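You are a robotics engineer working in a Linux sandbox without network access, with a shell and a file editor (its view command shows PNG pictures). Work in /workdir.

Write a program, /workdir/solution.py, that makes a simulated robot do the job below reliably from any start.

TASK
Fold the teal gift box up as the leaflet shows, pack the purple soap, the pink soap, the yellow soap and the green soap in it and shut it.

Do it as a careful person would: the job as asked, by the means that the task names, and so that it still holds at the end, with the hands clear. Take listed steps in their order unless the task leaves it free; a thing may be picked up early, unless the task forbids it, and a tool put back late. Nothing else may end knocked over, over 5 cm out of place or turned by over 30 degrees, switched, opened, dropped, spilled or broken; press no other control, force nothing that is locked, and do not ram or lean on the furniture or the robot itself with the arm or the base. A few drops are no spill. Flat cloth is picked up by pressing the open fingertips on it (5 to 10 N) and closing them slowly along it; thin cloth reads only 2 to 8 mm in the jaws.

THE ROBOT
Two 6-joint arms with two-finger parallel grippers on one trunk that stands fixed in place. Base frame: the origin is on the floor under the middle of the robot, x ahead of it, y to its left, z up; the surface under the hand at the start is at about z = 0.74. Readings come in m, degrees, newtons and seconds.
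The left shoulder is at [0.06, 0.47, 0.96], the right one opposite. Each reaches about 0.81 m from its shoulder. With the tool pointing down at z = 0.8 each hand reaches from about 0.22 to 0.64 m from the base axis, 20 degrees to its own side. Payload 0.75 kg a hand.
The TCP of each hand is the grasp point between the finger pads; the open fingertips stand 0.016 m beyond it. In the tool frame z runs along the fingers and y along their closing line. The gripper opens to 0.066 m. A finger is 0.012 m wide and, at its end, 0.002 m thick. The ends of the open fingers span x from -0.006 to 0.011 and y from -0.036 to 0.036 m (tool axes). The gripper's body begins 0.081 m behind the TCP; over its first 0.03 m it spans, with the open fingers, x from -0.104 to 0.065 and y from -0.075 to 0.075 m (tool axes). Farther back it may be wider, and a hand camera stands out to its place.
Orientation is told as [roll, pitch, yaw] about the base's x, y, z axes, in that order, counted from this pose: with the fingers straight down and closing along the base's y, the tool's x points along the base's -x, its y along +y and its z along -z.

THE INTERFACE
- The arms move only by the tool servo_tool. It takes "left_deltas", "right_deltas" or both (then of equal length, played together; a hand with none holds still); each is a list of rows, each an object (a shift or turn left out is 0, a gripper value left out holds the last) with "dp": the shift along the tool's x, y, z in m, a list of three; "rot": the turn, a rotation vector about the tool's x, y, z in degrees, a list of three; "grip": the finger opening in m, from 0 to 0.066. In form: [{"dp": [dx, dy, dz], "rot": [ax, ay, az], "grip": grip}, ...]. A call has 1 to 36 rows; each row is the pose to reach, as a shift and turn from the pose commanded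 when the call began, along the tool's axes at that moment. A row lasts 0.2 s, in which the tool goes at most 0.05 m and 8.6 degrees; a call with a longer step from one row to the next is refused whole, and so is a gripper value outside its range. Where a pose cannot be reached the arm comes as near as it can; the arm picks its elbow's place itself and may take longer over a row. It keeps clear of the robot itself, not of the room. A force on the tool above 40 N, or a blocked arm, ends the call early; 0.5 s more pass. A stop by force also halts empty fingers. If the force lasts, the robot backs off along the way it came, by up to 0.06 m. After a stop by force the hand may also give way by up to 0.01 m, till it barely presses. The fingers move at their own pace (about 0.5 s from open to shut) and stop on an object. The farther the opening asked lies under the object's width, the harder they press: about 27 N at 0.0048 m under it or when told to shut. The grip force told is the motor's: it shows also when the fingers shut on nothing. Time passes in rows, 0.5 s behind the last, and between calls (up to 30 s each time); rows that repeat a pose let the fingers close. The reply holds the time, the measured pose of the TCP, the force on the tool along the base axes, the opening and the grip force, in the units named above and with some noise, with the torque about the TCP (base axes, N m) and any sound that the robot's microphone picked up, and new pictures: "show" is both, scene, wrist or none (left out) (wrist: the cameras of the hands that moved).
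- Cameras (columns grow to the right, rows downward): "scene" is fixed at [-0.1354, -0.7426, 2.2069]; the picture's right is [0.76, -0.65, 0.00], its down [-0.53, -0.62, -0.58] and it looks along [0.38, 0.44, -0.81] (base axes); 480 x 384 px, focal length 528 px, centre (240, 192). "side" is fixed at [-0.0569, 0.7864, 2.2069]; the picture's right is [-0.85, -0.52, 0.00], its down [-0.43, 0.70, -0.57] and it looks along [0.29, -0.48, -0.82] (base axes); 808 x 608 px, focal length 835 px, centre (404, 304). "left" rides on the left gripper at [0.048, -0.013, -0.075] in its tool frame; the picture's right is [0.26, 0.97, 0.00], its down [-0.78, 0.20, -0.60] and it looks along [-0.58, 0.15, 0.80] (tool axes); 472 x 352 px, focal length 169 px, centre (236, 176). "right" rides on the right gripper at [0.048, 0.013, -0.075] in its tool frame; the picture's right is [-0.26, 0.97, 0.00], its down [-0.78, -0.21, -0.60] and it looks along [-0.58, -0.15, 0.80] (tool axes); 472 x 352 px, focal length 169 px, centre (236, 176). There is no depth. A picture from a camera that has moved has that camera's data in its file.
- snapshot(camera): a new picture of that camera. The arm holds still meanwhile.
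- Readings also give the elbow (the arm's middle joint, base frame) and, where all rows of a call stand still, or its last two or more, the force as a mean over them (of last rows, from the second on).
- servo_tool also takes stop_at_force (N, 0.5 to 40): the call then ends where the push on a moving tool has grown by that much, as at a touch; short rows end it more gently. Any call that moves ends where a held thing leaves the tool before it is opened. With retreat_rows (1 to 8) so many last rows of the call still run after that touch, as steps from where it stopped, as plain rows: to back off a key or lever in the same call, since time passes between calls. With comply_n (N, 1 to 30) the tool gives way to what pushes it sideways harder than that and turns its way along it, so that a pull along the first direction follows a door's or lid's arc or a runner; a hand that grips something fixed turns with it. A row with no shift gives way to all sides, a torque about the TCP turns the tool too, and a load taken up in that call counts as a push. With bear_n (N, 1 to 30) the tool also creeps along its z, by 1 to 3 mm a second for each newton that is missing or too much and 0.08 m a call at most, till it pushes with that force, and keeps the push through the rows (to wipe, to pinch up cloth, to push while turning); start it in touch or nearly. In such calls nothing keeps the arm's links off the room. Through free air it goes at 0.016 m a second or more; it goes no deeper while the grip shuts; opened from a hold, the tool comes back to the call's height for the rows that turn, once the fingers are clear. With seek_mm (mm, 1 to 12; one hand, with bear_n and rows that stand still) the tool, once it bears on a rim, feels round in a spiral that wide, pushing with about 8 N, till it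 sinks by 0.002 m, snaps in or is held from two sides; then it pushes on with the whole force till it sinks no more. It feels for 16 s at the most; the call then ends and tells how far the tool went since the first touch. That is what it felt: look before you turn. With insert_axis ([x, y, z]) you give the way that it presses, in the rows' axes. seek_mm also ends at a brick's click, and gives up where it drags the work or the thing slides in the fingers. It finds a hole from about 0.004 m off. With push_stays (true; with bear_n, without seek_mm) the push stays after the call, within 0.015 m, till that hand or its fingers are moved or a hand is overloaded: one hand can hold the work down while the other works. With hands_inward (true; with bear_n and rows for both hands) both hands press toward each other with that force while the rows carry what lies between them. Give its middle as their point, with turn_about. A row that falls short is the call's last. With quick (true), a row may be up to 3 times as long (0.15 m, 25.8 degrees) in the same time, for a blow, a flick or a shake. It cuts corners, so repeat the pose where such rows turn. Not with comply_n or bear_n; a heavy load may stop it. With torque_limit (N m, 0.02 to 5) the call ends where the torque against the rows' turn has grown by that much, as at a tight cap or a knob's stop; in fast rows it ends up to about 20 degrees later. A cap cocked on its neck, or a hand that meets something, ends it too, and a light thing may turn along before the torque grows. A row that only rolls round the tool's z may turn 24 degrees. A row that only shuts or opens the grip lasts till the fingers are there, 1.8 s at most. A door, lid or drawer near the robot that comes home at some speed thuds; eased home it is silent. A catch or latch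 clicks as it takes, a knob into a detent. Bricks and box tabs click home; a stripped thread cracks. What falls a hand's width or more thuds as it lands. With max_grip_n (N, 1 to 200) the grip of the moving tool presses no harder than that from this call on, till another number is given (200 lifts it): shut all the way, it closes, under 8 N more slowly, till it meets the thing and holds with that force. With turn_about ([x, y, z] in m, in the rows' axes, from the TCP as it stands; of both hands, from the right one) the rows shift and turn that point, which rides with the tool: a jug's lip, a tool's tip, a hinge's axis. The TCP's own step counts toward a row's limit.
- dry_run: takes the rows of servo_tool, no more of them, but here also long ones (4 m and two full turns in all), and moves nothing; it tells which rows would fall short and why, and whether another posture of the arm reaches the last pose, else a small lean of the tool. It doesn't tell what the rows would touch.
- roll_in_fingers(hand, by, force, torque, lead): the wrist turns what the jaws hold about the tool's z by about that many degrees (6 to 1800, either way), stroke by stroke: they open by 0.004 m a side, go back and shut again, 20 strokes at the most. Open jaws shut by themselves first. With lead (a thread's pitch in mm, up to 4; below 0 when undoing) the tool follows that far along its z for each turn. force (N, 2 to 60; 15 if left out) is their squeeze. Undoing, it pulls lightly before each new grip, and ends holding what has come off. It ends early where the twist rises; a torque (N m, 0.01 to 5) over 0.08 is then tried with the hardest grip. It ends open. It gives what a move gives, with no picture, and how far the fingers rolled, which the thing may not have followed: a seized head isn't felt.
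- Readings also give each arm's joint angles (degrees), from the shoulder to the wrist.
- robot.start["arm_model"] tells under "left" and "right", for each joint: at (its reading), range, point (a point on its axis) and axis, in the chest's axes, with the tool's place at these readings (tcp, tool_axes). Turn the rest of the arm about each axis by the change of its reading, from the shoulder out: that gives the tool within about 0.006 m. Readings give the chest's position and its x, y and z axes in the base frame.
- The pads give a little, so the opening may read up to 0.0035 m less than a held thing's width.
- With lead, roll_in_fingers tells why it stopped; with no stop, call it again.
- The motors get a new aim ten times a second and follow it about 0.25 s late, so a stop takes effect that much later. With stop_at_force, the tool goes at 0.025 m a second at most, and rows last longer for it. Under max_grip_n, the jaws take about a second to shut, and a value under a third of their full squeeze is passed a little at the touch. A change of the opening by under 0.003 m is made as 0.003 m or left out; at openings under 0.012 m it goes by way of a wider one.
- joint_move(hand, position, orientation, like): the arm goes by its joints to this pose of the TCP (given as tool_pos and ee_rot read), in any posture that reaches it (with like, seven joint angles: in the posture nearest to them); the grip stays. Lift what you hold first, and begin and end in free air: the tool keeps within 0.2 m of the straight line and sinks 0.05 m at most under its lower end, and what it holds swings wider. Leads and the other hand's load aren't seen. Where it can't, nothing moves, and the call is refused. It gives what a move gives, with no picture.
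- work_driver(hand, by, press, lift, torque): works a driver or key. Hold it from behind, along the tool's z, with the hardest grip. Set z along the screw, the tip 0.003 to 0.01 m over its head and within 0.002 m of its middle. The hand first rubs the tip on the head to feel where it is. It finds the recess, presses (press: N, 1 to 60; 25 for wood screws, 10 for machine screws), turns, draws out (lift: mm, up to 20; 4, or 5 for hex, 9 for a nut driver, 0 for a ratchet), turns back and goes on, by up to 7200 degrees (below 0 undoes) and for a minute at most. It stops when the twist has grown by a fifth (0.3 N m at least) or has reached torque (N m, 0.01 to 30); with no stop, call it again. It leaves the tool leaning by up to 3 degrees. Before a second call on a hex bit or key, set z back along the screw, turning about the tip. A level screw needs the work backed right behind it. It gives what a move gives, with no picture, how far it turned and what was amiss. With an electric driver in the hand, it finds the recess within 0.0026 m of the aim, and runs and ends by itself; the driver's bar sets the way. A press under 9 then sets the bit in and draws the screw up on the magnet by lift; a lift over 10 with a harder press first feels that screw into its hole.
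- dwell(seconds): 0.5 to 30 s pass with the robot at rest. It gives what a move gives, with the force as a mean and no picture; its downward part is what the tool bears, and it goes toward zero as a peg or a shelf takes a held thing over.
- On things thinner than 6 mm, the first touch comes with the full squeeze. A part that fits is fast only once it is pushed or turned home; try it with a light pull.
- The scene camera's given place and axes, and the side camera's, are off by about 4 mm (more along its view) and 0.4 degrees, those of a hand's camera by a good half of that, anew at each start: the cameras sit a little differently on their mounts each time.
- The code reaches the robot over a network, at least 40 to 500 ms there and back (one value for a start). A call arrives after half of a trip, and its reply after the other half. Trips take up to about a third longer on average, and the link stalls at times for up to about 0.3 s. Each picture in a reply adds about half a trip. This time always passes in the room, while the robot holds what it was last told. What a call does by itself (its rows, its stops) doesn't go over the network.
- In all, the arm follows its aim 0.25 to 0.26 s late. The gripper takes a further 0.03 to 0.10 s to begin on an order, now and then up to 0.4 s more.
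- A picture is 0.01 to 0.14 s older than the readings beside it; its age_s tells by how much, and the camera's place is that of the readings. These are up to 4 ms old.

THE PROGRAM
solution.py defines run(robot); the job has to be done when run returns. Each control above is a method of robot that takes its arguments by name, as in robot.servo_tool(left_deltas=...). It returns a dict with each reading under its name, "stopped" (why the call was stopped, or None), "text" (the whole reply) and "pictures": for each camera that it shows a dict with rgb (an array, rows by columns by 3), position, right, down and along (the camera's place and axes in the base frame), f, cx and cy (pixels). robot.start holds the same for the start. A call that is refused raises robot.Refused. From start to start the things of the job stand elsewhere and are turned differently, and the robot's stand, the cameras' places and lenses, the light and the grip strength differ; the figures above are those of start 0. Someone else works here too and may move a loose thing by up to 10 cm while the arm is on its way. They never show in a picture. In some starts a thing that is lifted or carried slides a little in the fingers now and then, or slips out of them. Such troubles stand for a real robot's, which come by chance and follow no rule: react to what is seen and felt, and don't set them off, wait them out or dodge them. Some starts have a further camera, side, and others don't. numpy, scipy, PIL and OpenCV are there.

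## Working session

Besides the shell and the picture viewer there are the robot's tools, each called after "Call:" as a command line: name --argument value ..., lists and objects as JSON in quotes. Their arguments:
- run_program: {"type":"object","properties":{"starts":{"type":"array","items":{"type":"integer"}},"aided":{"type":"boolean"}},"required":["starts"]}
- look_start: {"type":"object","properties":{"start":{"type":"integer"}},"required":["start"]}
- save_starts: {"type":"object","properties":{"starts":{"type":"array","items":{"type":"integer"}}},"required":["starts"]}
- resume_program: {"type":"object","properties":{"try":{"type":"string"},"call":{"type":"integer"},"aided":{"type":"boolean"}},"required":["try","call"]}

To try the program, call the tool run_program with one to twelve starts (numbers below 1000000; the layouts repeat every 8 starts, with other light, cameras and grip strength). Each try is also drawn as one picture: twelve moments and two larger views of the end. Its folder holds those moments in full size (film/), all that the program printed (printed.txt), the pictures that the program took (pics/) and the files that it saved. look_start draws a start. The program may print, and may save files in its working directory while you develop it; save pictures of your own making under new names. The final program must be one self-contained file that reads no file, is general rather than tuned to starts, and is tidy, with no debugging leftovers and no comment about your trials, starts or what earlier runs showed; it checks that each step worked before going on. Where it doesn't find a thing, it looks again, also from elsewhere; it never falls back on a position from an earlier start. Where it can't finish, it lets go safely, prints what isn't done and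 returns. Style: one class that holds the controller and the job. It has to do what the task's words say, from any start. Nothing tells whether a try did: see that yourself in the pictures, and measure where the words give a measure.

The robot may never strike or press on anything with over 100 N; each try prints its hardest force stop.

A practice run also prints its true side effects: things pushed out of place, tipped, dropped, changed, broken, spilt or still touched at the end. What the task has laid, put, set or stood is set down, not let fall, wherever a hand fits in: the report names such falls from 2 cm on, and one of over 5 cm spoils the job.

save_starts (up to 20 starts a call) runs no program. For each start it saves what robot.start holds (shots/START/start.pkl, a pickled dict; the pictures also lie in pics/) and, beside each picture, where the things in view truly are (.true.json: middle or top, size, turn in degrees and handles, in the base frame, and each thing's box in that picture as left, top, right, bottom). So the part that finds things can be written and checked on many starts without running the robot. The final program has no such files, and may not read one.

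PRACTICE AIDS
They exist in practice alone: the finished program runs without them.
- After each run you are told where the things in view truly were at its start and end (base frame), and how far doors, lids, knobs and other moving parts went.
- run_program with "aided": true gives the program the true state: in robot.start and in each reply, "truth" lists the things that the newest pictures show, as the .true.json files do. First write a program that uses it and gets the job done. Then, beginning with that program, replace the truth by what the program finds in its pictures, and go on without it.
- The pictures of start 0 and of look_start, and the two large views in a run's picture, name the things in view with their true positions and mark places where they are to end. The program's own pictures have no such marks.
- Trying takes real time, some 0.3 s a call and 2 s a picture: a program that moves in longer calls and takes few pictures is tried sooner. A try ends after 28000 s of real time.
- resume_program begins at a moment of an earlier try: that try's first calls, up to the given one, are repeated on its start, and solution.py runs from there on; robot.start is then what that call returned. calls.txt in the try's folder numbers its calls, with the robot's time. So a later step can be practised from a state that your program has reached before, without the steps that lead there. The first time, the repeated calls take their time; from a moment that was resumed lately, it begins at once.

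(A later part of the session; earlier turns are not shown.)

```bash
cd /workdir; cat dev/p4_fold.py | head -330
```

```text
    # ---- folding the tray ----

    def hold_down(self, hand, spot, force=10.0, yaw=-90, lean=25, height=None, frame=None):
        """Pin the card to the table with the fingertips."""
        def at(z, push=0):
            return self.pose(hand, (*spot, z), yaw, lean, grip=0.05, push=(0, 0, -push), frame=frame)
        self.travel({hand: at(0.02)}, height)
        self.follow({hand: [at(0.004), at(0.004, force)]})

    def shift_box(self, x, short=0.006, over=0.006):
        """Take the box between the outer fingers of both hands and slide it, square to the robot,
        to that distance from the table's edge, unless it is there within these margins."""
        def at(hand, z, squeeze=0.0, down=0.0, touch=True, frame=None):
            side = np.radians(self.folds[hand + " side"])
            y = 0.1129 + (max(0.04 * np.cos(side) - 0.01 * np.sin(side), 0) if touch else 0.04 * np.cos(side) + 0.008)
            if self.folds[hand + " side"] > 10:
                z, down = z + 0.005, 0.0
            return self.pose(hand, (along, y, z), 0, 10, 90, 0.05, 1, (0, -squeeze, -down), frame)
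        along = 0.03 if self.folds["left side"] < 45 else 0.0
        target = np.array([self.edge + x, 0, self.box[2], 0])
        aim = target.copy()
        for attempt in range(5):
            error = self.box - target
            if -short < error[0] < over and abs(error[1]) < 0.025 and abs(error[3]) < 3:
                return
            aim -= np.clip(error, -0.008, 0.008) * [attempt > 0, 0, 0, 0]
            self.approach(lambda: {hand: at(hand, 0.02, touch=False) for hand in HANDS})
            self.both(lambda hand: [at(hand, 0.001, touch=False), at(hand, 0, 0, 1.5, touch=False),
                                    at(hand, 0, 0, 1), at(hand, 0, 3, 1)], step=0.008)
            self.both(lambda hand: [at(hand, 0, 3, 1, frame=frame) for frame in np.linspace(self.box, aim, 4)],
                      step=0.015, hold=2)
            self.box = aim.copy()
            self.both(lambda hand: [at(hand, 0), at(hand, 0.005, touch=False), at(hand, 0.05, touch=False)])
            self.inspect()
        raise Trouble("the box does not slide to its place")

    def scoop(self, hand, x, y, z, toward=90, push=(0, 0, 0), frame=None):
        """The goal that puts the lower finger of the open, leaning hand there, pad up."""
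        return self.pose(hand, (x, y, z), toward - 90, 45, toward, OPEN, 1, push, frame)

    def edge_scoop(self, hand, x, y, z, eased=0.0, ahead=0.0):
        """A scoop that fits between the table's edge and the robot's body; fully eased it is a plain one."""
        return self.pose(hand, (x, y, z), -15 + 12 * eased, 35 + 10 * eased, 60 + 27 * eased, OPEN, 1, (ahead, 0, 0))

    def flap_arc(self, hand, x, crease, radii, angles, force=0.0, frame=None):
        """Goals that lead the lower fingertip round a crease along x, behind the flap."""
        goals = []
        for radius, angle in np.broadcast(radii, angles):
            sin, cos = np.sin(np.radians(angle)), np.cos(np.radians(angle))
            push = force * np.array([0, -sin, cos])
            goals.append(self.scoop(hand, x, crease + radius * cos + 0.003 * sin,
                                    max(0.004, CARD / 2 + radius * sin - 0.003 * cos), 90, push, frame))
        return goals

    def start_side(self, hand):
        """Bend a side up a little by its front ear, which hangs over the table's edge."""
        def at(y, z):
            return self.edge_scoop(hand, x, y, z)
        self.shift_box(0.043, 0.005, 0.006)
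        x = self.edge - 0.028 - self.box[0]
        self.approach(lambda: {hand: at(0.167, 0.01)})
        self.hold_down(OTHER[hand], (-0.005, 0.0))
        self.follow({hand: [at(0.165, -0.008), at(0.143, -0.008), at(0.137, 0.008), at(0.131, 0.022)]}, step=0.005)
        self.wait(2)
        self.report("side started")
        self.follow({hand: [at(0.14, 0.005), at(0.17, 0.005)]}, step=0.01)

    def fold_side(self, hand):
        """Get under a started side and bend it far over, from where it springs back nearly upright."""
        def arc(angles, force=0.0):
            return self.flap_arc(hand, 0, 0.1114, 0.03, angles, force)
        self.shift_box(0.05, 0.012, 0.1)
        self.approach(lambda: {hand: self.scoop(hand, 0, 0.167, 0.015)})
        self.hold_down(OTHER[hand], (0, 0))
        self.follow({hand: [self.scoop(hand, 0, 0.163, 0.004)] + arc(range(10, 101, 10), 2.5)}, step=0.01)
        self.steer({hand: arc((112, 122, 128, 130), 2.5)}, 2, step=0.01)
        self.wait(10)
        self.report("side over")
        self.follow({hand: arc(range(120, 49, -10)) + [self.scoop(hand, 0, 0.155, 0.03)]}, step=0.01)

    def fold_ears(self, ears):
        """Take one hand's front ear and the other's back ear by their faces and swing them in."""
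        def at(hand, angle, side=85, grip=None):
            end = -1 if "front" in ears[hand] else 1
            name = ears[hand].replace(hand, "left")
            rotation, shift = panel_poses({"left side": side, name: angle})[name]
            tip = rotation @ [end * 0.0937, 0.1284, CARD / 2] + shift
            lean = np.interp(angle, [50, 90, 130, 145], [0, 18, 18, 12])
            return self.pose(hand, tip, (end - 1) * 90 - end * angle, lean, 90 + end * (90 - angle), grip)
        self.shift_box(0.086, 0.012, 0.03)
        start = {hand: max(self.folds[ears[hand]], 0) for hand in HANDS}
        self.approach(lambda: {hand: at(hand, start[hand], 72, 0.042) for hand in HANDS})
        self.both(lambda hand: [at(hand, start[hand], 80, 0.02)])
        self.grasp(HANDS, 200, 0.0008, 0.005)
        self.both(lambda hand: [at(hand, angle) for angle in np.linspace(start[hand] + 10, 145, 14)], step=0.01)
        self.wait(8)
        self.report("ear over")
        self.check_grip(HANDS, 0.0008, 0.005)
        self.both(lambda hand: [at(hand, angle, 80) for angle in range(135, 84, -10)], step=0.01)
        self.release(HANDS, 0.016)

    def raise_front(self, hand):
        """Lift the front wall, which hangs over the table's edge, from its side."""
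        def at(angle, y):
            sin, cos = np.sin(np.radians(angle)), np.cos(np.radians(angle))
            return self.edge_scoop(hand, -0.0592 - radius * cos - 0.009 * sin, y, 0.053 * sin - 0.009 * cos,
                                   min(angle / 90, 1), 1.5 * sin ** 3)
        self.shift_box(0.086)
        radius = self.box[0] - 0.0592 - (self.edge - 0.031)
        self.approach(lambda: {hand: self.edge_scoop(hand, -0.0592 - radius, 0.13, 0.01)})
        self.hold_down(OTHER[hand], (0.025, 0.0), 15, yaw=90, lean=30)
        self.follow({hand: [at(0, 0.128), at(0, 0.1), at(10, 0.094)]}, step=0.005, hold=0)
        self.follow({hand: [at(angle, 0.094) for angle in range(20, 101, 10)]}, step=0.01)
        self.wait(10)
        self.report("front up")
        self.follow({hand: [at(angle, 0.094) for angle in range(90, 29, -10)]
                     + [at(30, 0.135), self.edge_scoop(hand, -0.09, 0.16, 0.03)]}, step=0.01)

    def roll_front(self, hand):
        """Roll the inner wall over with the far finger. The other hand holds its side: upright, the side
        stops the front wall; leaning out, it props the ridge with its ear, so that the inner crease bends."""
        def side(y, z, out, grip, push=0):
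            return self.pose(other, (0.025, y, z), 0, *polar(10, out), grip, push=(0, 0, -push))

        def at(x, z, grip, back, ahead=0.0, down=0.0):
            return self.pose(hand, (x, 0.053, z), -90, *polar(-back, 18), grip, 1, (ahead, 0, -down))
        other = OTHER[hand]
        curled = self.folds["top"] + self.folds["inner"] > 45
        entry = BEHIND_CURL if curled else BEHIND_WALL
        self.shift_box(0.143, 0.015, 0.02)
        self.approach(lambda: {other: side(0.116, 0.008, 0, 0.042)}, 0.08)
        self.follow({other: [side(0.112, 0.007, 1.5, 0.012)]})
        self.grasp([other], 200, 0.0008, 0.005)
        self.follow({other: [side(0.112, 0.005, 1.5, 0, 12)]})
        self.folds[other + " side"] = 88
        self.travel({hand: at(*entry[0])}, 0.09)
        self.follow({hand: [at(*goal) for goal in entry[1:]]}, step=0.004, swing=3)
        for tight in (0.004 * curled, 0.004):
            for out, x, z, grip, *rest in ROLL:
                self.follow({hand: [at(x - tight, z, grip - 2 * tight, *rest)],
                             other: [side(0.112, 0.005, out, 0, 12)]}, step=0.003, swing=3)
                self.report("roll")
            with suppress(Trouble):
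                self.grasp([hand], 200, 0.006, 0.012)
                break
        self.check_grip([hand], 0.006, 0.012)
        self.folds.update(front=90, top=58, inner=121)
        self.report("squeezed")

    def press_top(self, hand):
        """Bear on the ridge of the rolled wall with the shut fingers, a little under the arm's force limit."""
        def at(z, down=0.0):
            return self.pose(hand, (-0.0515, 0.07, z), 0, 27, 48, 0, push=(0, 0, -down))
        self.approach(lambda: {hand: at(0.058)}, 0.06)
        down = 10.0
        for _ in range(4):
            self.follow({hand: [at(0.042, down)]}, step=0.003, hold=3)
            self.report("press", down, self.reading[hand + "_contact_force"], self.tip(hand))
            missing = 34 - np.linalg.norm(self.reading[hand + "_contact_force"])
            if missing < 2.5:
                break
            down += min(0.7 * missing, 8)
        self.wait(4)
        self.report("pressed")

    def lock_front(self, hand):
        """Roll the front wall over the ears and press its tabs home, while
        the pinching hand drags the inner wall down."""
        other = OTHER[hand]
        self.roll_front(hand)
        self.follow({other: [self.eased(other)]})
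        self.release([other], 0.03)
        self.grasp([hand], 10, 0.006, 0.012)
        self.press_top(other)
        for down in (10, 15, 19):
            self.follow({hand: [(*self.goal[hand][:3], -down * Z)]}, hold=8)
            self.report("dragged")
        self.wait(3)
        self.release([hand], 0.02)
        self.report("released")
        self.folds.update(top=85, inner=95)
        self.press_top(hand)

    # ---- folding the lid ----

    def pinch(self, hand, grip=None, frame=None):
        """The goal that has the front wall between the fingers."""
        return self.pose(hand, (-0.056, 0.045, 0.014), -90, 18, grip=grip, frame=frame)

    def take_tray(self, hand, x, y, yaw):
        """Grip the front wall and slide the box to that place."""
        self.approach(lambda: {hand: self.pinch(hand, 0.04)})
        self.grasp([hand], 200, 0.006, 0.014)
        start, self.box = self.box, np.array([x, y, self.box[2], yaw])
        self.follow({hand: [self.pinch(hand, frame=frame) for frame in np.linspace(start, self.box, 7)]}, step=0.012)
        self.check_grip([hand], 0.006, 0.014)

    def move_tray(self, x, y, yaw):
        """Slide the tray to that place, unless it stands there."""
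        for _ in range(4):
            if self.stands_at([x, y, 0, yaw]):
                return
            self.take_tray("left", x, y, yaw)
            self.release(["left"], 0.035)
            self.inspect()
        raise Trouble("the box does not slide to its place")

    def get_under(self, hand, outside, inside):
        """Tip the tray with the other hand, which holds it, and slide a finger under the lid.
        Two functions give the finger's goals."""
        other = OTHER[hand]
        self.approach(lambda: {hand: outside()}, 0.07)
        axes, origin = self.box_frame()
        position, rotation = self.goal[other][:2]
        pivot, tip = origin - 0.0607 * axes[:, 0], turn(axes[:, 1], -10)
        self.follow({other: [(pivot + tip @ (position - pivot), tip @ rotation, None, np.zeros(3))]}, swing=3)
        self.report("tipped")
        self.follow({hand: [inside()]}, step=0.012)
        self.follow({other: [(position, rotation, None, -3 * Z)]}, swing=3)
        self.release([other], 0.035)

    def sideways(self):
        """The frame, square to the robot, of the box that stands with its lid to the right."""
        return self.box + [0, 0, 0, 90]

    def fold_flap(self, hand, name, angle):
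        """Bend a flap of the lid over to that angle, from which it springs back."""
        def frame():
            return self.sideways() if name == "tuck" else self.box

        def arc(angles, force=0.0):
            radii = np.interp(angles, [60, 110], [0.028, 0.023])
            return self.flap_arc(hand, along, crease, radii, angles, force, frame())

        def beyond(distance, z):
            return self.scoop(hand, along, crease + distance, z, frame=frame())
        other = OTHER[hand]
        if name == "tuck":
            self.take_tray(other, self.edge + 0.135, 0.085, -90)
            along, crease, spot, extra = -0.04, 0.2087, (0.04, -0.145), 3
        else:
            self.take_tray(other, self.edge + 0.1, SIGN[other] * 0.05, 0)
            along, crease, spot, extra = 0.162, 0.107, (0.14, 0.0), 1
        self.get_under(hand, lambda: beyond(0.05, 0.006), lambda: beyond(0.018, 0.005))
        self.hold_down(other, spot, 15, height=0.09, frame=frame())
        self.report("held")
        self.follow({hand: arc(np.linspace(30, angle - 30, 9), 2.5)}, step=0.01)
        self.steer({hand: arc(angle - np.array([25, 12, 4, 0]), 2.5)}, extra, step=0.01)
        self.wait(10)
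        self.report("flap over")
        self.follow({hand: arc(angle * np.linspace(1, 0.5, 7)) + [beyond(0.025, 0.05)]}, step=0.01)

    def raise_back(self):
        """Lift the lid by its end till the back wall stands against the ears."""
        def at(y, z):
            return self.scoop("right", -0.035, y, z, frame=self.sideways())

        def arc(angles):
            return self.flap_arc("right", -0.035, 0.0592, 0.128, angles, 0.8, self.sideways())
        self.take_tray("left", self.edge + 0.135, 0.085, -90)
        self.get_under("right", lambda: at(0.242, 0.006), lambda: at(0.187, 0.006))
        self.hold_down("left", (0.04, 0.012), 12, yaw=90, frame=self.sideways())
        self.follow({"right": arc(range(10, 101, 10))}, step=0.012)
        self.wait(10)
        self.report("back up")
        self.folds["back"] = 45
        self.follow({"right": arc(range(90, 39, -10)) + [at(0.21, 0.1)]}, step=0.012)

    def shut_lid(self):
        """The right hand brings the lid down. The left one straddles the front wall, and its inner
        finger keeps the tuck steep till the tuck's edge is down behind the wall."""
        def on_lid(back, lid, away=0.0):
            lid = 53 if bent else lid
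            reach = np.interp(lid, [8, 25, 40, 53], [0.095, 0.075, 0.062, 0.052])
            lean = np.interp(lid, [8, 25, 40, 53], [50, 48, 45, 47])
            rotation, shift = panel_poses({"back": back, "lid": lid})["lid"]
            x, _, z = rotation @ [0.1003 + reach, 0, -0.003] + shift
            force = rotation[:, 2] * 0.1 / reach * (away == 0)
            return self.pose("right", (0, x + away, z), 0, lean, 90, OPEN, -1, (0, force[0], force[2]), self.sideways())

        def on_back(lean, ahead, down):
            return self.pose("right", (0, 0.0625, 0.03), 0, lean, 90, OPEN, 1, (0, -ahead, -down), self.sideways())

        def on_front(y, z, lean=25, grip=0.033, ahead=0.0):
            return self.pose("left", (0, y, z), 0, lean, 90, grip, 1, (0, -ahead, 0), self.sideways())

        def guide(*steps):
            self.steer({"left": [on_front(0.0635, 0.021, lean, grip, 1.2) for lean, grip, _, _ in steps],
                        "right": [on_back(lean, 1.2, down) for _, _, lean, down in steps]},
                       2, step=0.008, max_grip_n=10)
        self.move_tray(self.edge + 0.115, 0.03, -90)
        bent = self.folds["lid"] > 22
        back = self.folds["back"] + self.folds["lid"] - 53 * bent
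        self.approach(lambda: {"left": on_front(0.074, 0.02, 35, 0), "right": on_lid(back - 5, 0, 0.04)})
        self.follow({"left": [on_front(0.064, 0.02, 35, 0)]})
        self.follow({"right": [on_lid(back, 0), on_lid(65, 8), on_lid(88, 12)]}, step=0.008)
        self.steer({"right": [on_lid(90, lid) for lid in (25, 40, 53)],
                    "left": [on_front(0.064, 0.02, 35, 0)] * 3}, 3, step=0.008)
        self.follow({"left": [on_front(0.085, 0.025, 35, 0), on_front(0.111, 0.051)],
                     "right": [on_back(40, 0, 2)]}, step=0.01)
        self.report("ready")
        self.folds.update(back=90, lid=53)
        self.look()
        self.steer({"left": [on_front(0.091, 0.048), on_front(0.079, 0.042, ahead=1.2),
                             on_front(0.069, 0.036, ahead=1.2)],
                    "right": [on_back(40, ahead, 2) for ahead in (0, 1, 1.2)]}, 2, step=0.008)
        guide((26, 0.031, 38, 2), (29, 0.028, 32, 3), (33, 0.024, 26, 3.5), (37, 0.021, 21, 4), (38, 0.021, 19, 5))
        for _ in range(2):
            if self.tip("right", -1)[2] > 0.059:
                guide((38, 0.028, 19, 5), (38, 0.021, 19, 7))
        if self.tip("right", -1)[2] > 0.064:
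            raise Trouble("the lid does not come down")
        self.report("guide", self.width("left"), self.tip("left", -1), self.tip("right", -1))
        # The left jaws may have clamped the wall: they open a little before they leave.
        for y, z, ahead in (*np.linspace((0.068, 0.0175, 1.2), (0.079, 0.0445, 0), 5), (0.133, 0.059, 0)):
            self.follow({"left": [on_front(y, z, 38, 0.027, ahead)], "right": [on_back(19, 0, 5)]}, step=0.008)
            self.report("w")
        self.report("left out")
        self.follow({"right": [on_back(16, 0, 5), on_back(12, 0, 7)]}, step=0.008)
        self.wait(3)
        self.report("pressed")

    def press_lid(self):
        """Press down a lid that stands ajar with its tuck inside."""
        def at(z, down=0.0):
            return self.pose("left", (0, 0, z), 0, 15, 90, 0, push=(0, 0, -down), frame=self.sideways())
        self.approach(lambda: {"left": at(0.07)})
        self.follow({"left": [at(0.052), at(0.041, 7)]}, step=0.004)
        self.wait(3)
```

```bash
cd /workdir; cat dev/p4_fold.py | tail -n +331
```

```text
        self.report("pressed")

    def settled_lid(self):
        """The angle of back wall and lid together, once the card has had time to spring back."""
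        self.attempt(self.rise_to, self.over_box)
        self.wait(15)
        self.inspect(SHUT, SPRUNG, {name: self.folds[name] for name in SHUT})
        return self.folds["back"] + self.folds["lid"]

    # ---- the soaps ----

    def in_box_frame(self, place):
        axes, origin = self.box_frame()
        return (axes.T @ (place[:3] - origin))[:2]

    def over_floor(self, x, y):
        """The place at the height of the tray's floor that has this x and y in the box frame."""
        axes, origin = self.box_frame()
        return np.r_[origin + axes @ [x, y, CARD], self.box[3]]

    def in_tray(self, place, margin=0.0):
        return np.all(np.abs(self.in_box_frame(place)) - margin < [0.06, 0.117])

    def by_wall(self, place):
        """Whether a soap at a place in the tray leaves a finger no room beside it."""
        return self.in_tray(place) and abs(self.in_box_frame(place)[1]) > 0.081

    def by_lid(self, place):
        """Whether a place outside the tray is so near it that a hand there would sweep its raised lid."""
        x, y = self.in_box_frame(place)
        near = abs(y) < np.interp(x, [0.02, 0.06], [0.155, 0.205])
        return near and self.folds["back"] > 20 and not self.in_tray(place)

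    def in_the_way(self, name, margin=0.0):
        """Whether a soap reaches by more than the margin into the room that the folding needs."""
        x, y, _, yaw = self.soaps[name]
        return abs(y) - np.abs(turn(Z, yaw)[1]) @ SOAP / 2 < CLEAR - margin

    def drag_soap(self, hand, place):
        """Press on a soap and draw it toward the middle: it leaves a wall, and falls flat if it stood on its edge."""
        def at(y, z):
            return self.pose(hand, (0, y, z), 0, 5, 180, 0, frame=place)
        self.travel({hand: at(0, 0.046)}, 0.06)
        self.follow({hand: [at(0, 0.046)] * 14 + [at(-0.03, 0.046)]}, step=0.003, hold=2, bear_n=3)
        self.report("dragged")
        self.set_adrift(hand)
        self.resync(hand)
        self.follow({hand: [self.raised(self.goal[hand], 0.07)]}, hold=2, free=True)

    def take_soap(self, name):
        """Look at a soap from close by and grip it. Gives the hand, and a function that
        makes its goal with the soap that high over some frame."""
        def at(frame, height, grip=None, back=0.0):
            return self.pose(hand, (-back, 0, 0.007 + height), 0, lean, 180, grip, frame=frame)
        hand = "left" if self.soaps[name][1] > 0 else "right"
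        for _ in range(3):
            last = self.soaps[name]
            for lean, skew in GRASPS:
                soap = last + [0, 0, 0, skew]
                if all(self.reaches(hand, at(soap + [0.01, 0, 0, 0], height)) for height in (0, 0.07)):
                    break
            self.travel({hand: at(soap, 0.06, OPEN, (lean - 15) / 1000)}, 0.07, hold=2)
            if not self.find_soap(name, [self.shot(hand)]):
                raise Trouble("the %s soap is not where it was" % name)
            if self.by_lid(self.soaps[name]):
                raise Trouble("the %s soap lies too near the lid" % name)
            if self.by_wall(self.soaps[name]):
                x, y = self.in_box_frame(self.soaps[name])
                self.drag_soap(hand, self.over_floor(x, SIGN[hand] * min(abs(y) - 0.004, 0.099)))
                raise Trouble("the %s soap lay against the wall" % name)
            moved = (self.soaps[name] - last + 90) % 180 - 90
            if np.all(np.abs(moved) < [0.02, 0.02, 1, 15]):
                break
        soap, inside = soap + moved, self.in_tray(self.soaps[name])
        opening = 0.048 if inside else OPEN if skew else 0.06
        self.follow({hand: [at(soap, 0.03, opening), at(soap, CARD * inside)]}, step=0.01, hold=2)
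        self.grasp([hand], 15, 0.012, 0.045)
        self.carrier = hand
        return hand, at

    def lift_soap(self, hand):
        """Lift the held soap as little as clears the other soaps or, at the tray, its wall; gives the height."""
        height = 0.05 if self.in_tray(self.true_pose(hand)[0], 0.03) else 0.025
        self.follow({hand: [self.raised(self.goal[hand], 0.007 + height)]}, step=0.015)
        return height

    def set_down(self, hand, goal):
        self.check_grip([hand], 0.012, 0.045)
        self.follow({hand: [goal]}, step=0.006, hold=2)
        self.carrier = None
        self.release([hand], self.width(hand) + 0.007)
        self.follow({hand: [self.eased(hand), self.raised(self.goal[hand], 0.07)]})

    def lay_aside(self, name, hand, at):
        """Take the held soap to the nearest free place beside the room that the folding needs."""
        def rank(place):
            taken = (self.by_lid(place) or np.linalg.norm(rims - place[:2], axis=1).min() < 0.06
                     or np.linalg.norm(others - place[:2], axis=1).min() < 0.085)
            return taken, np.linalg.norm(place[:2] - here)
        here, rims = self.true_pose(hand)[0][:2], self.rim_points()[:, :2]
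        others = np.array([place[:2] for other, place in self.soaps.items() if other != name])
        place = min((np.array([x, SIGN[hand] * y, self.box[2], 0]) for x in self.edge + np.arange(0.07, 0.33, 0.02)
                     for y in CLEAR + np.arange(0.04, 0.2, 0.02)), key=rank)
        self.follow({hand: [at(place, self.lift_soap(hand))]}, step=0.015)
        on_edge = self.width(hand) < FLAT
        self.set_down(hand, at(place, -0.001))
        if on_edge:
            self.drag_soap(hand, place)

    def park_soap(self, name):
        """Move a soap out of the way; if the lid is too near it, the tray is first slid aside."""
        if self.by_lid(self.soaps[name]):
            y = self.soaps[name][1]
            self.move_tray(self.edge + 0.105, np.clip(y - np.copysign(0.235, y), -0.12, 0.12), 0)
        self.lay_aside(name, *self.take_soap(name))

    def clear_table(self):
        """Find the soaps and move those that lie in the way."""
        for _ in range(8):
            self.find_soaps(list(SOAP_HUES))
            names = [name for name in SOAP_HUES if self.in_the_way(name)]
            if not names:
                self.inspect()
                return
            self.attempt(self.park_soap, names[0])
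        raise Trouble("the soaps cannot be moved out of the way")

    def carry_in(self, hand, at, slot):
        """Carry the held soap low to the tray's side, lift it over the wall and lay it in that slot."""
        by_box = partial(self.over_floor, 0.004)
        self.check_grip([hand], FLAT, 0.045)
        self.lift_soap(hand)
        if not self.in_tray(self.true_pose(hand)[0], 0.03):
            self.follow({hand: [at(by_box(SIGN[hand] * 0.21), 0.023)]}, step=0.015, hold=2)
            self.check_grip([hand], 0.012, 0.045)
            last = self.box
            self.look()
            if not self.stands_at(last):
                raise Trouble("the box has moved")
            self.follow({hand: [at(by_box(SIGN[hand] * 0.16), height) for height in (0.023, 0.048)]}, step=0.015)
        self.follow({hand: [at(by_box(slot), 0.048)]}, step=0.015)
        self.set_down(hand, at(by_box(slot), -0.001))
        self.report("packed")

    def pack_soap(self, name, slot):
        """Take a soap to its slot or, where that goes wrong, back to a free place on the table."""
        hand, at = self.take_soap(name)
        try:
            self.carry_in(hand, at, slot)
        except Trouble:
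            if self.carrier and self.width(hand) > 0.012:
                self.lay_aside(name, hand, at)
            raise

    def filled_slots(self, laid):
        """Find every soap, in the tray first if it was fetched; gives the one that was laid in each filled slot."""
        def lies_in(soap, slot):
            skew = (soap[3] - self.box[3] + 90) % 180 - 90
            return np.all(np.abs([*(self.in_box_frame(soap) - [0.004, slot]), skew]) < [0.018, 0.013, 25])
        shots = [self.shot(hand) for hand in HANDS]
        outside = [name for name in SOAP_HUES
                   if not (name in laid and self.find_soap(name, shots, True) and self.in_tray(self.soaps[name]))]
        if outside:
            self.find_soaps(outside)
            self.rise_to(self.over_box)
        return {slot: name for slot in SLOTS for name in laid if laid[name] and lies_in(self.soaps[name], slot)}

    def pack(self):
        """Lay the soaps in a row, from the tray's middle outward, till all are seen in their slots."""
        laid = {}  # for each soap that was fetched, whether it was set down as planned
        for rounds_left in range(16, -1, -1):
            self.move_tray(self.edge + 0.105, 0, 0)
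            filled = self.filled_slots(laid)
            self.report("filled", filled)
            name = next((name for name in SOAP_HUES if name not in filled.values()), None)
            if name is None or not rounds_left:
                break
            if not self.by_lid(self.soaps[name]):
                slot = max((slot for slot in SLOTS if slot not in filled), key=lambda y: y * self.soaps[name][1] > 0)
                laid[name] = self.attempt(self.pack_soap, name, slot)
                self.inspect()
            if not laid.get(name) and self.by_lid(self.soaps[name]):
                self.attempt(self.park_soap, name)
                self.inspect()
        for name, place in self.soaps.items():
            if not self.in_tray(place):
                raise Trouble("the %s soap is not in the box" % name)

    # ---- the job ----

    def attempt(self, step, *arguments):
        """Try a step, and back off if it goes wrong; tells whether it ran through."""
        try:
            step(*arguments)
            return True
        except Trouble as trouble:
            print("%s: %s" % (step.__name__.replace("_", " "), trouble))
            self.back_off()
            return False

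    def fold(self, creases, step, *arguments):
        """Repeat a step till it is seen to have worked. For each crease that it moves,
        creases holds the angle to expect and the least that will do."""
        def short():
            return [name for name, (_, least) in creases.items() if self.folds[name] < least]
        wanted = {name: angle for name, (angle, _) in creases.items()}
        for _ in range(4):
            before = {name: self.folds[name] for name in wanted}
            halfway = {name: (before[name] + wanted[name]) / 2 for name in wanted}
            guesses = (wanted, before, halfway) if self.attempt(step, *arguments) else (before, halfway, wanted)
            shots = self.inspect(*guesses)
            self.report_second(shots, guesses, short())
            if short():
                self.attempt(self.look_closer, shots, guesses)
            if any(self.find_soap(name, shots) and self.in_the_way(name, 0.02) for name in SOAP_HUES):
                self.attempt(self.clear_table)
            if not short():
                return
        raise Trouble("the %s does not stay folded" % short()[0])

    def prepare(self):
        if not any(self.attempt(self.survey) for _ in range(3)):
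            raise Trouble("the flat box is not found")
        self.clear_table()

    def fold_sides(self):
        for hand in HANDS:
            self.fold({hand + " side": (20, 12), hand + " front ear": (6, ANY)}, self.start_side, hand)
        for hand in HANDS:
            self.fold({hand + " side": (76, 64)}, self.fold_side, hand)

    def fold_all_ears(self):
        for ears in (("left front ear", "right back ear"), ("left back ear", "right front ear")):
            self.fold(dict.fromkeys(ears, (85, 60)), self.fold_ears, dict(zip(HANDS, ears)))

    def fold_front(self):
        self.fold({"front": (40, 26)}, self.raise_front, "left")

    def lock(self):
        creases = {"front": (90, 78), **dict.fromkeys(("top", "inner", "left side", "right side"), (90, ANY))}
        self.fold(creases, self.lock_front, "left")
        self.folds.update(dict.fromkeys(creases, 90))

    def fold_flaps(self):
        for hand in HANDS:
            self.fold({hand + " wing": (98, 90)}, self.fold_flap, hand, hand + " wing", 161)
        self.fold({"tuck": (66, 42)}, self.fold_flap, "right", "tuck", 124)

    def fold_back(self):
        self.fold({"back": (45, 30)}, self.raise_back)

    def shut(self):
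        for _ in range(5):
            self.attempt(self.shut_lid)
            angle = self.settled_lid()
            if 145 < angle <= 175:
                self.attempt(self.press_lid)
                angle = self.settled_lid()
            if angle > 170:
                return
        raise Trouble("the lid does not stay shut")

    def stages(self):
        return (("find the box and the soaps", self.prepare), ("fold the sides up", self.fold_sides),
                ("fold the ears in", self.fold_all_ears), ("fold the front wall up", self.fold_front),
                ("roll the inner wall over", self.lock), ("fold the lid's flaps", self.fold_flaps),
                ("fold the back wall up", self.fold_back), ("pack the soaps", self.pack), ("shut the lid", self.shut))

    def work(self):
        stages = self.stages()
        for number, (_, stage) in enumerate(stages):
            try:
                stage()
            except Trouble as trouble:
                print("Giving up: %s. Not done: %s." % (trouble, ", ".join(name for name, _ in stages[number:])))
                self.back_off()
                self.attempt(self.rise_to, self.over_box)
                return
        print("The box is folded, packed and shut.")
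```

```bash
cd /workdir; cat dev/p1_arm.py
```

```text
class BoxPacker:
    def __init__(self, robot):
        self.robot = robot
        self.reading = robot.start
        self.fixed = tuple(camera for camera in robot.start["pictures"] if camera not in HANDS)  # the fixed cameras
        self.chain = {hand: self.load_chain(robot.start["arm_model"][hand]) for hand in HANDS}
        self.offset = {hand: np.zeros(6) for hand in HANDS}  # true minus read joint angles
        self.calibrated = dict(self.offset)  # the offsets as the survey found them
        self.mount = {hand: np.zeros(6) for hand in HANDS}  # hand camera's error on its mount
        self.gain = {}  # each camera's white balance
        self.grip = {hand: robot.start[hand + "_gripper_width"] for hand in HANDS}
        self.aim, self.command, self.heading, self.goal = {}, {}, {}, {}
        self.adrift = set()  # the hands whose commanded pose is known only roughly
        self.lag_data = {hand: [] for hand in HANDS}
        self.lag = {hand: self.fit_lag(hand) for hand in HANDS}
        for hand in HANDS:
            self.command[hand] = self.read_pose(hand)
            self.resync(hand)
        self.box = np.array([0, 0, 0.74, 0.0])  # x, y, z of the floor panel's middle, and its yaw
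        self.folds = dict.fromkeys(PANELS, 0.0)  # the creases' angles
        self.edge = None  # x of the table's front edge
        self.soaps = {}  # x, y, z, yaw where each was last seen
        self.carrier = None  # the hand that holds a soap

    # ---- arm kinematics ----

    def load_chain(self, model):
        used = [0, 1, 3, 4, 5, 6]
        chest = np.array(self.reading["chest position"])
        axis = np.array(model["axis"])[used]
        return {"at": np.array(model["at"])[used], "range": np.array(model["range"])[used],
                "point": np.array(model["point"])[used] + chest,
                "axis": axis / np.linalg.norm(axis, axis=1)[:, None],
                "tcp": np.array(model["tcp"]) + chest,
                "tool": Rotation.from_matrix(np.array(model["tool_axes"]).T).as_matrix()}

    def links(self, hand, joints):
        """TCP, tool axes, and a point and the axis of each joint."""
        chain = self.chain[hand]
        turns = from_vector(chain["axis"] * np.radians(joints - chain["at"])[:, None])
        rotation, shift, points, axes = np.eye(3), np.zeros(3), [], []
        for point, axis, local in zip(chain["point"], chain["axis"], turns):
            points.append(rotation @ point + shift)
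            axes.append(rotation @ axis)
            shift = rotation @ (point - local @ point) + shift
            rotation = rotation @ local
        return rotation @ chain["tcp"] + shift, rotation @ chain["tool"], np.array(points), np.array(axes)

    def solve_joints(self, hand, position, rotation, seed):
        """Joint angles near the seed for a TCP pose, and whether the arm can take them."""
        joints = np.array(seed, float)
        for _ in range(60):
            at, tool, points, axes = self.links(hand, joints)
            error = np.r_[position - at, to_vector(rotation @ tool.T)]
            if np.abs(error).max() < 1e-5:
                break
            jacobian = np.vstack([np.cross(axes, at - points).T, axes.T])
            step = np.degrees(np.linalg.solve(jacobian.T @ jacobian + 1e-6 * np.eye(6), jacobian.T @ error))
            joints += step * min(1.0, 15.0 / np.abs(step).max())
        low, high = self.chain[hand]["range"].T
        inside = np.all(joints > low + 3) and np.all(joints < high - 3) and joints[2] > 20
        return joints, bool(inside and np.abs(error).max() < 1e-3)

    def read_pose(self, hand):
        rotation = Rotation.from_euler("xyz", self.reading[hand + "_ee_rot"], degrees=True).as_matrix()
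        return np.array(self.reading[hand + "_tool_pos"]), rotation @ DOWN

    def read_joints(self, hand):
        coarse = np.array(self.reading[hand + "_joint angles"])[[0, 1, 3, 4, 5, 6]]
        return self.solve_joints(hand, *self.read_pose(hand), coarse)[0]

    def true_pose(self, hand, joints=None):
        joints = self.read_joints(hand) if joints is None else joints
        return self.links(hand, joints + self.offset[hand])[:2]

    # ---- soft joints: sag and friction are learned and fed forward ----

    def lag_terms(self, hand, joints, heading):
        """Per joint: its gravity load, the way it last moved, and a constant."""
        at, tool, points, axes = self.links(hand, joints)
        masses = [(1, 0.8, 0.3 * points[1] + 0.7 * points[2]), (2, 0.32, 0.4 * points[2] + 0.6 * points[3]),
                  (3, 0.41, 0.3 * points[3] + 0.7 * points[4]), (4, 0.12, 0.5 * (points[4] + points[5])),
                  (5, 0.75, at + tool @ [-0.012, 0, -0.105])]
        load = np.zeros(6)
        for last, mass, centre in masses:
            arm = np.cross(centre - points[:last + 1], -9.81 * mass * Z)
            load[:last + 1] += (arm * axes[:last + 1]).sum(1)
        return np.stack([load, -heading, np.ones(6)], 1)

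    def fit_lag(self, hand):
        prior = np.array([[0, 0.1, 0], [0.14, 0.75, 0], [0.11, 0.4, 0], [0, 0.15, 0], [0, 0.15, 0], [0, 0.15, 0]])
        spread = np.array([[0.01, 0.1, 0.2], [0.05, 0.3, 0.5], [0.05, 0.2, 0.3],
                           [0.2, 0.1, 0.2], [0.2, 0.1, 0.2], [0.01, 0.1, 0.2]])
        fitted = []
        for j in range(6):
            rows = [terms[j] / 0.15 for terms, _ in self.lag_data[hand][-25:]]
            values = [lag[j] / 0.15 for _, lag in self.lag_data[hand][-25:]]
            rows += list(np.diag(1 / spread[j]))
            values += list(prior[j] / spread[j])
            fitted.append(np.linalg.lstsq(np.array(rows), np.array(values), rcond=None)[0])
        return np.array(fitted)

    def resync(self, hand):
        """Go on from the measured pose."""
        self.aim[hand], self.heading[hand] = self.read_joints(hand), np.zeros(6)
        self.rebase(hand)

    def set_adrift(self, hand):
        """Take the measured pose for the commanded one, which the robot has changed."""
        self.command[hand] = self.read_pose(hand)
        self.adrift.add(hand)

    def command_for(self, hand, joints, give=0.0):
        """The pose to command so that the joints come to these angles."""
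        lag = (self.lag_terms(hand, joints, self.heading[hand]) * self.lag[hand]).sum(1)
        return self.links(hand, joints + give - lag)[:2]

    def call(self, control, **arguments):
        try:
            reply = getattr(self.robot, control)(**arguments)
        except self.robot.Refused as refusal:
            for hand in HANDS:
                self.resync(hand)
            raise Trouble("the robot refused a move: %s" % refusal) from refusal
        if control not in ("snapshot", "dry_run"):
            self.reading = reply
        return reply

    def rows(self, hand, poses):
        origin, axes = self.command[hand]
        return [{"dp": (axes.T @ (position - origin)).tolist(),
                 "rot": np.degrees(to_vector(axes.T @ rotation)).tolist(),
                 "grip": float(np.clip(grip, 0, OPEN))} for position, rotation, grip in poses]

    def clear_of_body(self, hand, poses):
        """The poses, moved ahead as far as the arm needs to keep off the robot's body."""
        for _ in range(4):
            if min(position[0] for position, _, _ in poses) > NEAR_BODY:
                break
            text = self.call("dry_run", **{hand + "_deltas": self.rows(hand, poses)})["text"]
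            short = re.search(r"robot's body; short by ([\d.]+) m", text)
            if not short:
                break
            poses = [(position + min(float(short.group(1)) + 0.001, 0.004) * X, *rest) for position, *rest in poses]
        return poses

    def play(self, tracks, hold=1, show="none", free=False, **options):
        """Run both hands' lists of (read joint angles, grip, the joints' give), one row each."""
        commands = {}
        for hand, track in tracks.items():
            commands[hand] = []
            for joints, grip, give in track:
                self.heading[hand] = np.clip(self.heading[hand] + (joints - self.aim[hand]) / 0.08, -1, 1)
                self.aim[hand], self.grip[hand] = joints, grip
                commands[hand].append((*self.command_for(hand, joints, give), grip))
            commands[hand] += commands[hand][-1:] * hold
        count, first = len(next(iter(commands.values()))), 0
        while first < count:
            parts = {hand: self.clear_of_body(hand, poses[first:first + 36]) for hand, poses in commands.items()}
            rows = {hand + "_deltas": self.rows(hand, poses) for hand, poses in parts.items()}
            reply = self.call("servo_tool", show=show if first + 36 >= count else "none", **rows, **options)
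            if not reply["stopped"] and "out of reach" not in reply["text"]:
                first += 36
                self.command.update({hand: poses[-1][:2] for hand, poses in parts.items()})
                continue
            for hand in HANDS if reply["stopped"] else list(commands):
                commands.setdefault(hand, [(*self.command[hand], self.grip[hand])] * count)
                self.set_adrift(hand)
            if "left the tool" not in str(reply["stopped"]):
                for hand in commands:
                    self.resync(hand)
                raise Trouble("the arm was " + (reply["stopped"] or "led out of reach"))
            first = min(first + int(re.search(r"row (\d+)", reply["stopped"]).group(1)), count - 1)
        if free:
            for hand in tracks:
                self.learn_lag(hand)
        return reply

    def learn_lag(self, hand):
        """Learn from a hand at rest in free air how it trails its command; after a stop, where that command is."""
        joints = self.read_joints(hand)
        lag = joints - self.solve_joints(hand, *self.command[hand], joints)[0]
        if hand in self.adrift:
            self.command[hand] = self.command_for(hand, joints)
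            self.adrift.remove(hand)
        elif np.abs(lag).max() < 4:
            self.lag_data[hand].append((self.lag_terms(hand, joints, self.heading[hand]), lag))
            self.lag[hand] = self.fit_lag(hand)

    def give(self, hand, joints, force):
        """By how much the joints give when the fingertips push with this force."""
        at, tool, points, axes = self.links(hand, joints)
        return np.cross(axes, at + tool @ TIP - points) @ force / STIFFNESS

    def tilt_and_roll(self, hand, start, goal):
        """The turn between two goals as a tilt and a roll, taken the way round that the wrist allows."""
        change = start[1].T @ goal[1]
        axis = np.cross(Z, change[:, 2])
        tilt = axis * np.arccos(np.clip(change[2, 2], -1, 1)) / (np.linalg.norm(axis) + 1e-12)
        roll = to_vector(from_vector(-tilt) @ change)[2]
        if abs(roll) > 1:
            joints = self.solve_joints(hand, goal[0], start[1] @ from_vector(tilt), start[4])[0]
            sense = np.sign(self.links(hand, joints)[3][5] @ goal[1][:, 2])
            if abs(joints[5] + sense * np.degrees(roll)) > 180:
                roll -= np.sign(roll) * 2 * np.pi
        return tilt, roll * Z

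    def follow(self, paths, step=0.025, swing=5.5, **options):
        """Lead the hands in step through lists of goals (true TCP position, rotation, grip, push)."""
        length = max(len(path) for path in paths.values())
        last = {hand: self.goal[hand] for hand in paths}
        tracks = {hand: [] for hand in paths}
        for index in range(length):
            goals = {hand: path[min(index, len(path) - 1)] for hand, path in paths.items()}
            tips = {hand: [goal[0] + goal[1] @ TIP for goal in (last[hand], goals[hand])] for hand in paths}
            turns = {hand: self.tilt_and_roll(hand, last[hand], goals[hand]) for hand in paths}
            count = 1 + int(max(max(np.linalg.norm(tips[hand][1] - tips[hand][0]) / step,
                                    np.degrees(np.linalg.norm(sum(turns[hand]))) / swing,
                                    np.linalg.norm(goals[hand][3] - last[hand][3]) / 2.1) for hand in paths))
            for hand, (position, rotation, grip, push) in goals.items():
                _, from_rotation, from_grip, from_push, joints = last[hand]
                grip = from_grip if grip is None else grip
                for part in np.arange(1, count + 1) / count:
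                    axes = from_rotation @ from_vector(turns[hand][0] * part) @ from_vector(turns[hand][1] * part)
                    tip = tips[hand][0] + (tips[hand][1] - tips[hand][0]) * part
                    joints, possible = self.solve_joints(hand, tip - axes @ TIP, axes, joints)
                    if not possible:
                        raise Trouble("the %s hand cannot reach %s" % (hand, np.round(position, 3)))
                    give = self.give(hand, joints, from_push + (push - from_push) * part)
                    tracks[hand].append((joints - self.offset[hand], from_grip + (grip - from_grip) * part, give))
                last[hand] = (position, rotation, grip, push, joints)
        self.goal.update(last)
        return self.play(tracks, **options)

    def steer(self, paths, limit, **options):
        """Follow the paths goal by goal, and push up to limit harder where a soft waist joint gave way."""
        extra = {hand: np.zeros(3) for hand in paths}
        for goals in zip(*paths.values()):
            self.follow({hand: [(*goal[:3], goal[3] + extra[hand])] for hand, goal in zip(paths, goals)}, **options)
            for hand in paths:
                at, tool, points, axes = self.links(hand, self.aim[hand])
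                lever = np.cross(axes[0], at + tool @ TIP - points[0])
                torque = (self.aim[hand] - self.read_joints(hand))[0] * STIFFNESS[0]
                force = extra[hand] + torque * lever / (lever @ lever)
                extra[hand] = force * min(1.0, limit / (np.linalg.norm(force) + 1e-9))
            self.report("steer")

    def rebase(self, hand):
        """Take the joints' present aim as the goal to go on from."""
        joints = self.aim[hand] + self.offset[hand]
        self.goal[hand] = (*self.links(hand, joints)[:2], self.grip[hand], np.zeros(3), joints)

    # ---- poses in the box frame, given for the left hand and mirrored for the right ----

    def box_frame(self, frame=None):
        frame = self.box if frame is None else frame
        return turn(Z, frame[3]), frame[:3]

    def pose(self, hand, tip, yaw=-90.0, lean=0.0, toward=90.0, grip=None, finger=0, push=(0, 0, 0), frame=None):
        """The goal that puts the fingertips' middle (or finger +1 or -1) at tip. The tool
        is turned by yaw, then its wrist leans by lean toward that compass direction."""
        mirror = np.diag([1.0, SIGN[hand], 1.0])
        rotation = turn(turn(Z, toward) @ Y, lean) @ turn(Z, yaw) @ DOWN
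        width = self.grip[hand] if grip is None else grip
        position = np.asarray(tip, float) - rotation @ (TIP + finger * width / 2 * Y)
        axes, origin = self.box_frame(frame)
        return origin + axes @ mirror @ position, axes @ mirror @ rotation @ mirror, grip, axes @ mirror @ push

    def tip(self, hand, finger=0):
        """Where the fingertips are now, in that hand's (mirrored) box frame."""
        position, rotation = self.true_pose(hand)
        width = self.reading[hand + "_gripper_width"]
        point = position + rotation @ (TIP + SIGN[hand] * finger * width / 2 * Y)
        axes, origin = self.box_frame()
        return axes.T @ (point - origin) * [1, SIGN[hand], 1]

    def stands_at(self, place):
        return np.all(np.abs(self.box - place) < [0.02, 0.02, 1, 6])

    def rim_points(self):
        """Points round every panel of the box as it stands."""
        rotations, shifts = placed_panels(self.box, self.folds)
        return np.einsum("nij,nj->ni", rotations[RIMS[0]], RIMS[1]) + shifts[RIMS[0]]

    def headroom(self):
        """A height over the table that clears the box."""
        return max(self.rim_points()[:, 2].max() - self.box[2] + 0.028, 0.07)

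    def raised(self, goal, height=None):
        """The goal without push, lifted till both open fingertips are that high over the table."""
        position, rotation, grip = goal[:3]
        lowest = (position + rotation @ TIP)[2] - abs(rotation[2, 1]) * OPEN / 2 - self.box[2]
        height = self.headroom() if height is None else height
        return position + max(height - lowest, 0) * Z, rotation, grip, np.zeros(3)

    def eased(self, hand):
        """The hand's present goal without its push."""
        return (*self.goal[hand][:3], np.zeros(3))

    def travel(self, goals, height=None, **options):
        """Bring the hands to these goals by way of that height."""
        paths = {hand: [self.raised(self.goal[hand], height), self.raised(goal, height), goal]
                 for hand, goal in goals.items()}
        return self.follow(paths, free=True, **options)

    def both(self, goals, **options):
        """Lead both hands through the goals that a function gives for a hand."""
        return self.follow({hand: goals(hand) for hand in HANDS}, **options)

    def wait(self, seconds):
        self.call("dwell", seconds=seconds)

    def width(self, hand):
        return self.reading[hand + "_gripper_width"]

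    def grasp(self, hands, force, least, most):
        """Shut the fingers with that force on something whose thickness lies between least and most."""
        shut = {hand: [(*self.goal[hand][:2], 0.0, self.goal[hand][3])] for hand in hands}
        self.follow(shut, hold=5, max_grip_n=force)
        self.check_grip(hands, least, most)

    def check_grip(self, hands, least, most):
        for hand in hands:
            if not least < self.width(hand) < most:
                raise Trouble("the %s hand holds %.1f mm" % (hand, 1000 * self.width(hand)))

    def release(self, hands, width):
        self.follow({hand: [(*self.goal[hand][:2], width, np.zeros(3))] for hand in hands}, hold=2)

    def back_off(self):
        """Set down what is carried, ease off, open the fingers and draw both hands back the way that they point."""
        def draw(hand, shift, grip=None, **options):
            position, rotation = self.true_pose(hand)
            with suppress(Trouble):
                self.follow({hand: [(position + shift, rotation, grip, np.zeros(3))]}, step=0.01, **options)
        if self.carrier and self.width(self.carrier) > 0.012:
            draw(self.carrier, (0.008 - self.tip(self.carrier)[2]) * Z, stop_at_force=12)
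        self.carrier = None
        for hand in HANDS:
            draw(hand, 0.0, min(self.width(hand) + 0.025, OPEN), hold=2)
        for hand in HANDS:
            draw(hand, -0.04 * self.goal[hand][1][:, 2])

    def reaches(self, hand, goal):
        return self.solve_joints(hand, goal[0], goal[1], self.goal[hand][4])[1]

    def table(self):
        """The robot's own frame, at the table's height."""
        return self.box * [0, 0, 1, 0]

    def over_box(self, hand):
        """The pose from which the hand's camera sees the whole box."""
        return self.pose(hand, (0.38, 0.165, 0.17), -90, 35, grip=OPEN, frame=self.table())

    def over_middle(self, hand):
        """The pose from which the hand's camera looks straight down into the box."""
        return self.pose(hand, (0.38, 0.1, 0.15), 0, 0, grip=OPEN, frame=self.table())

    def over_side(self, hand):
        """The pose from which the hand's camera sees its side of the table."""
        return self.pose(hand, (0.42, 0.33, 0.19), -90, 15, grip=OPEN, frame=self.table())

    def rise_to(self, pose):
        """Lift the hands over everything and take them to that pose."""
        height = self.headroom() + 0.03
        self.both(lambda hand: [self.eased(hand), self.raised(self.goal[hand], height), pose(hand)], hold=2, free=True)
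```

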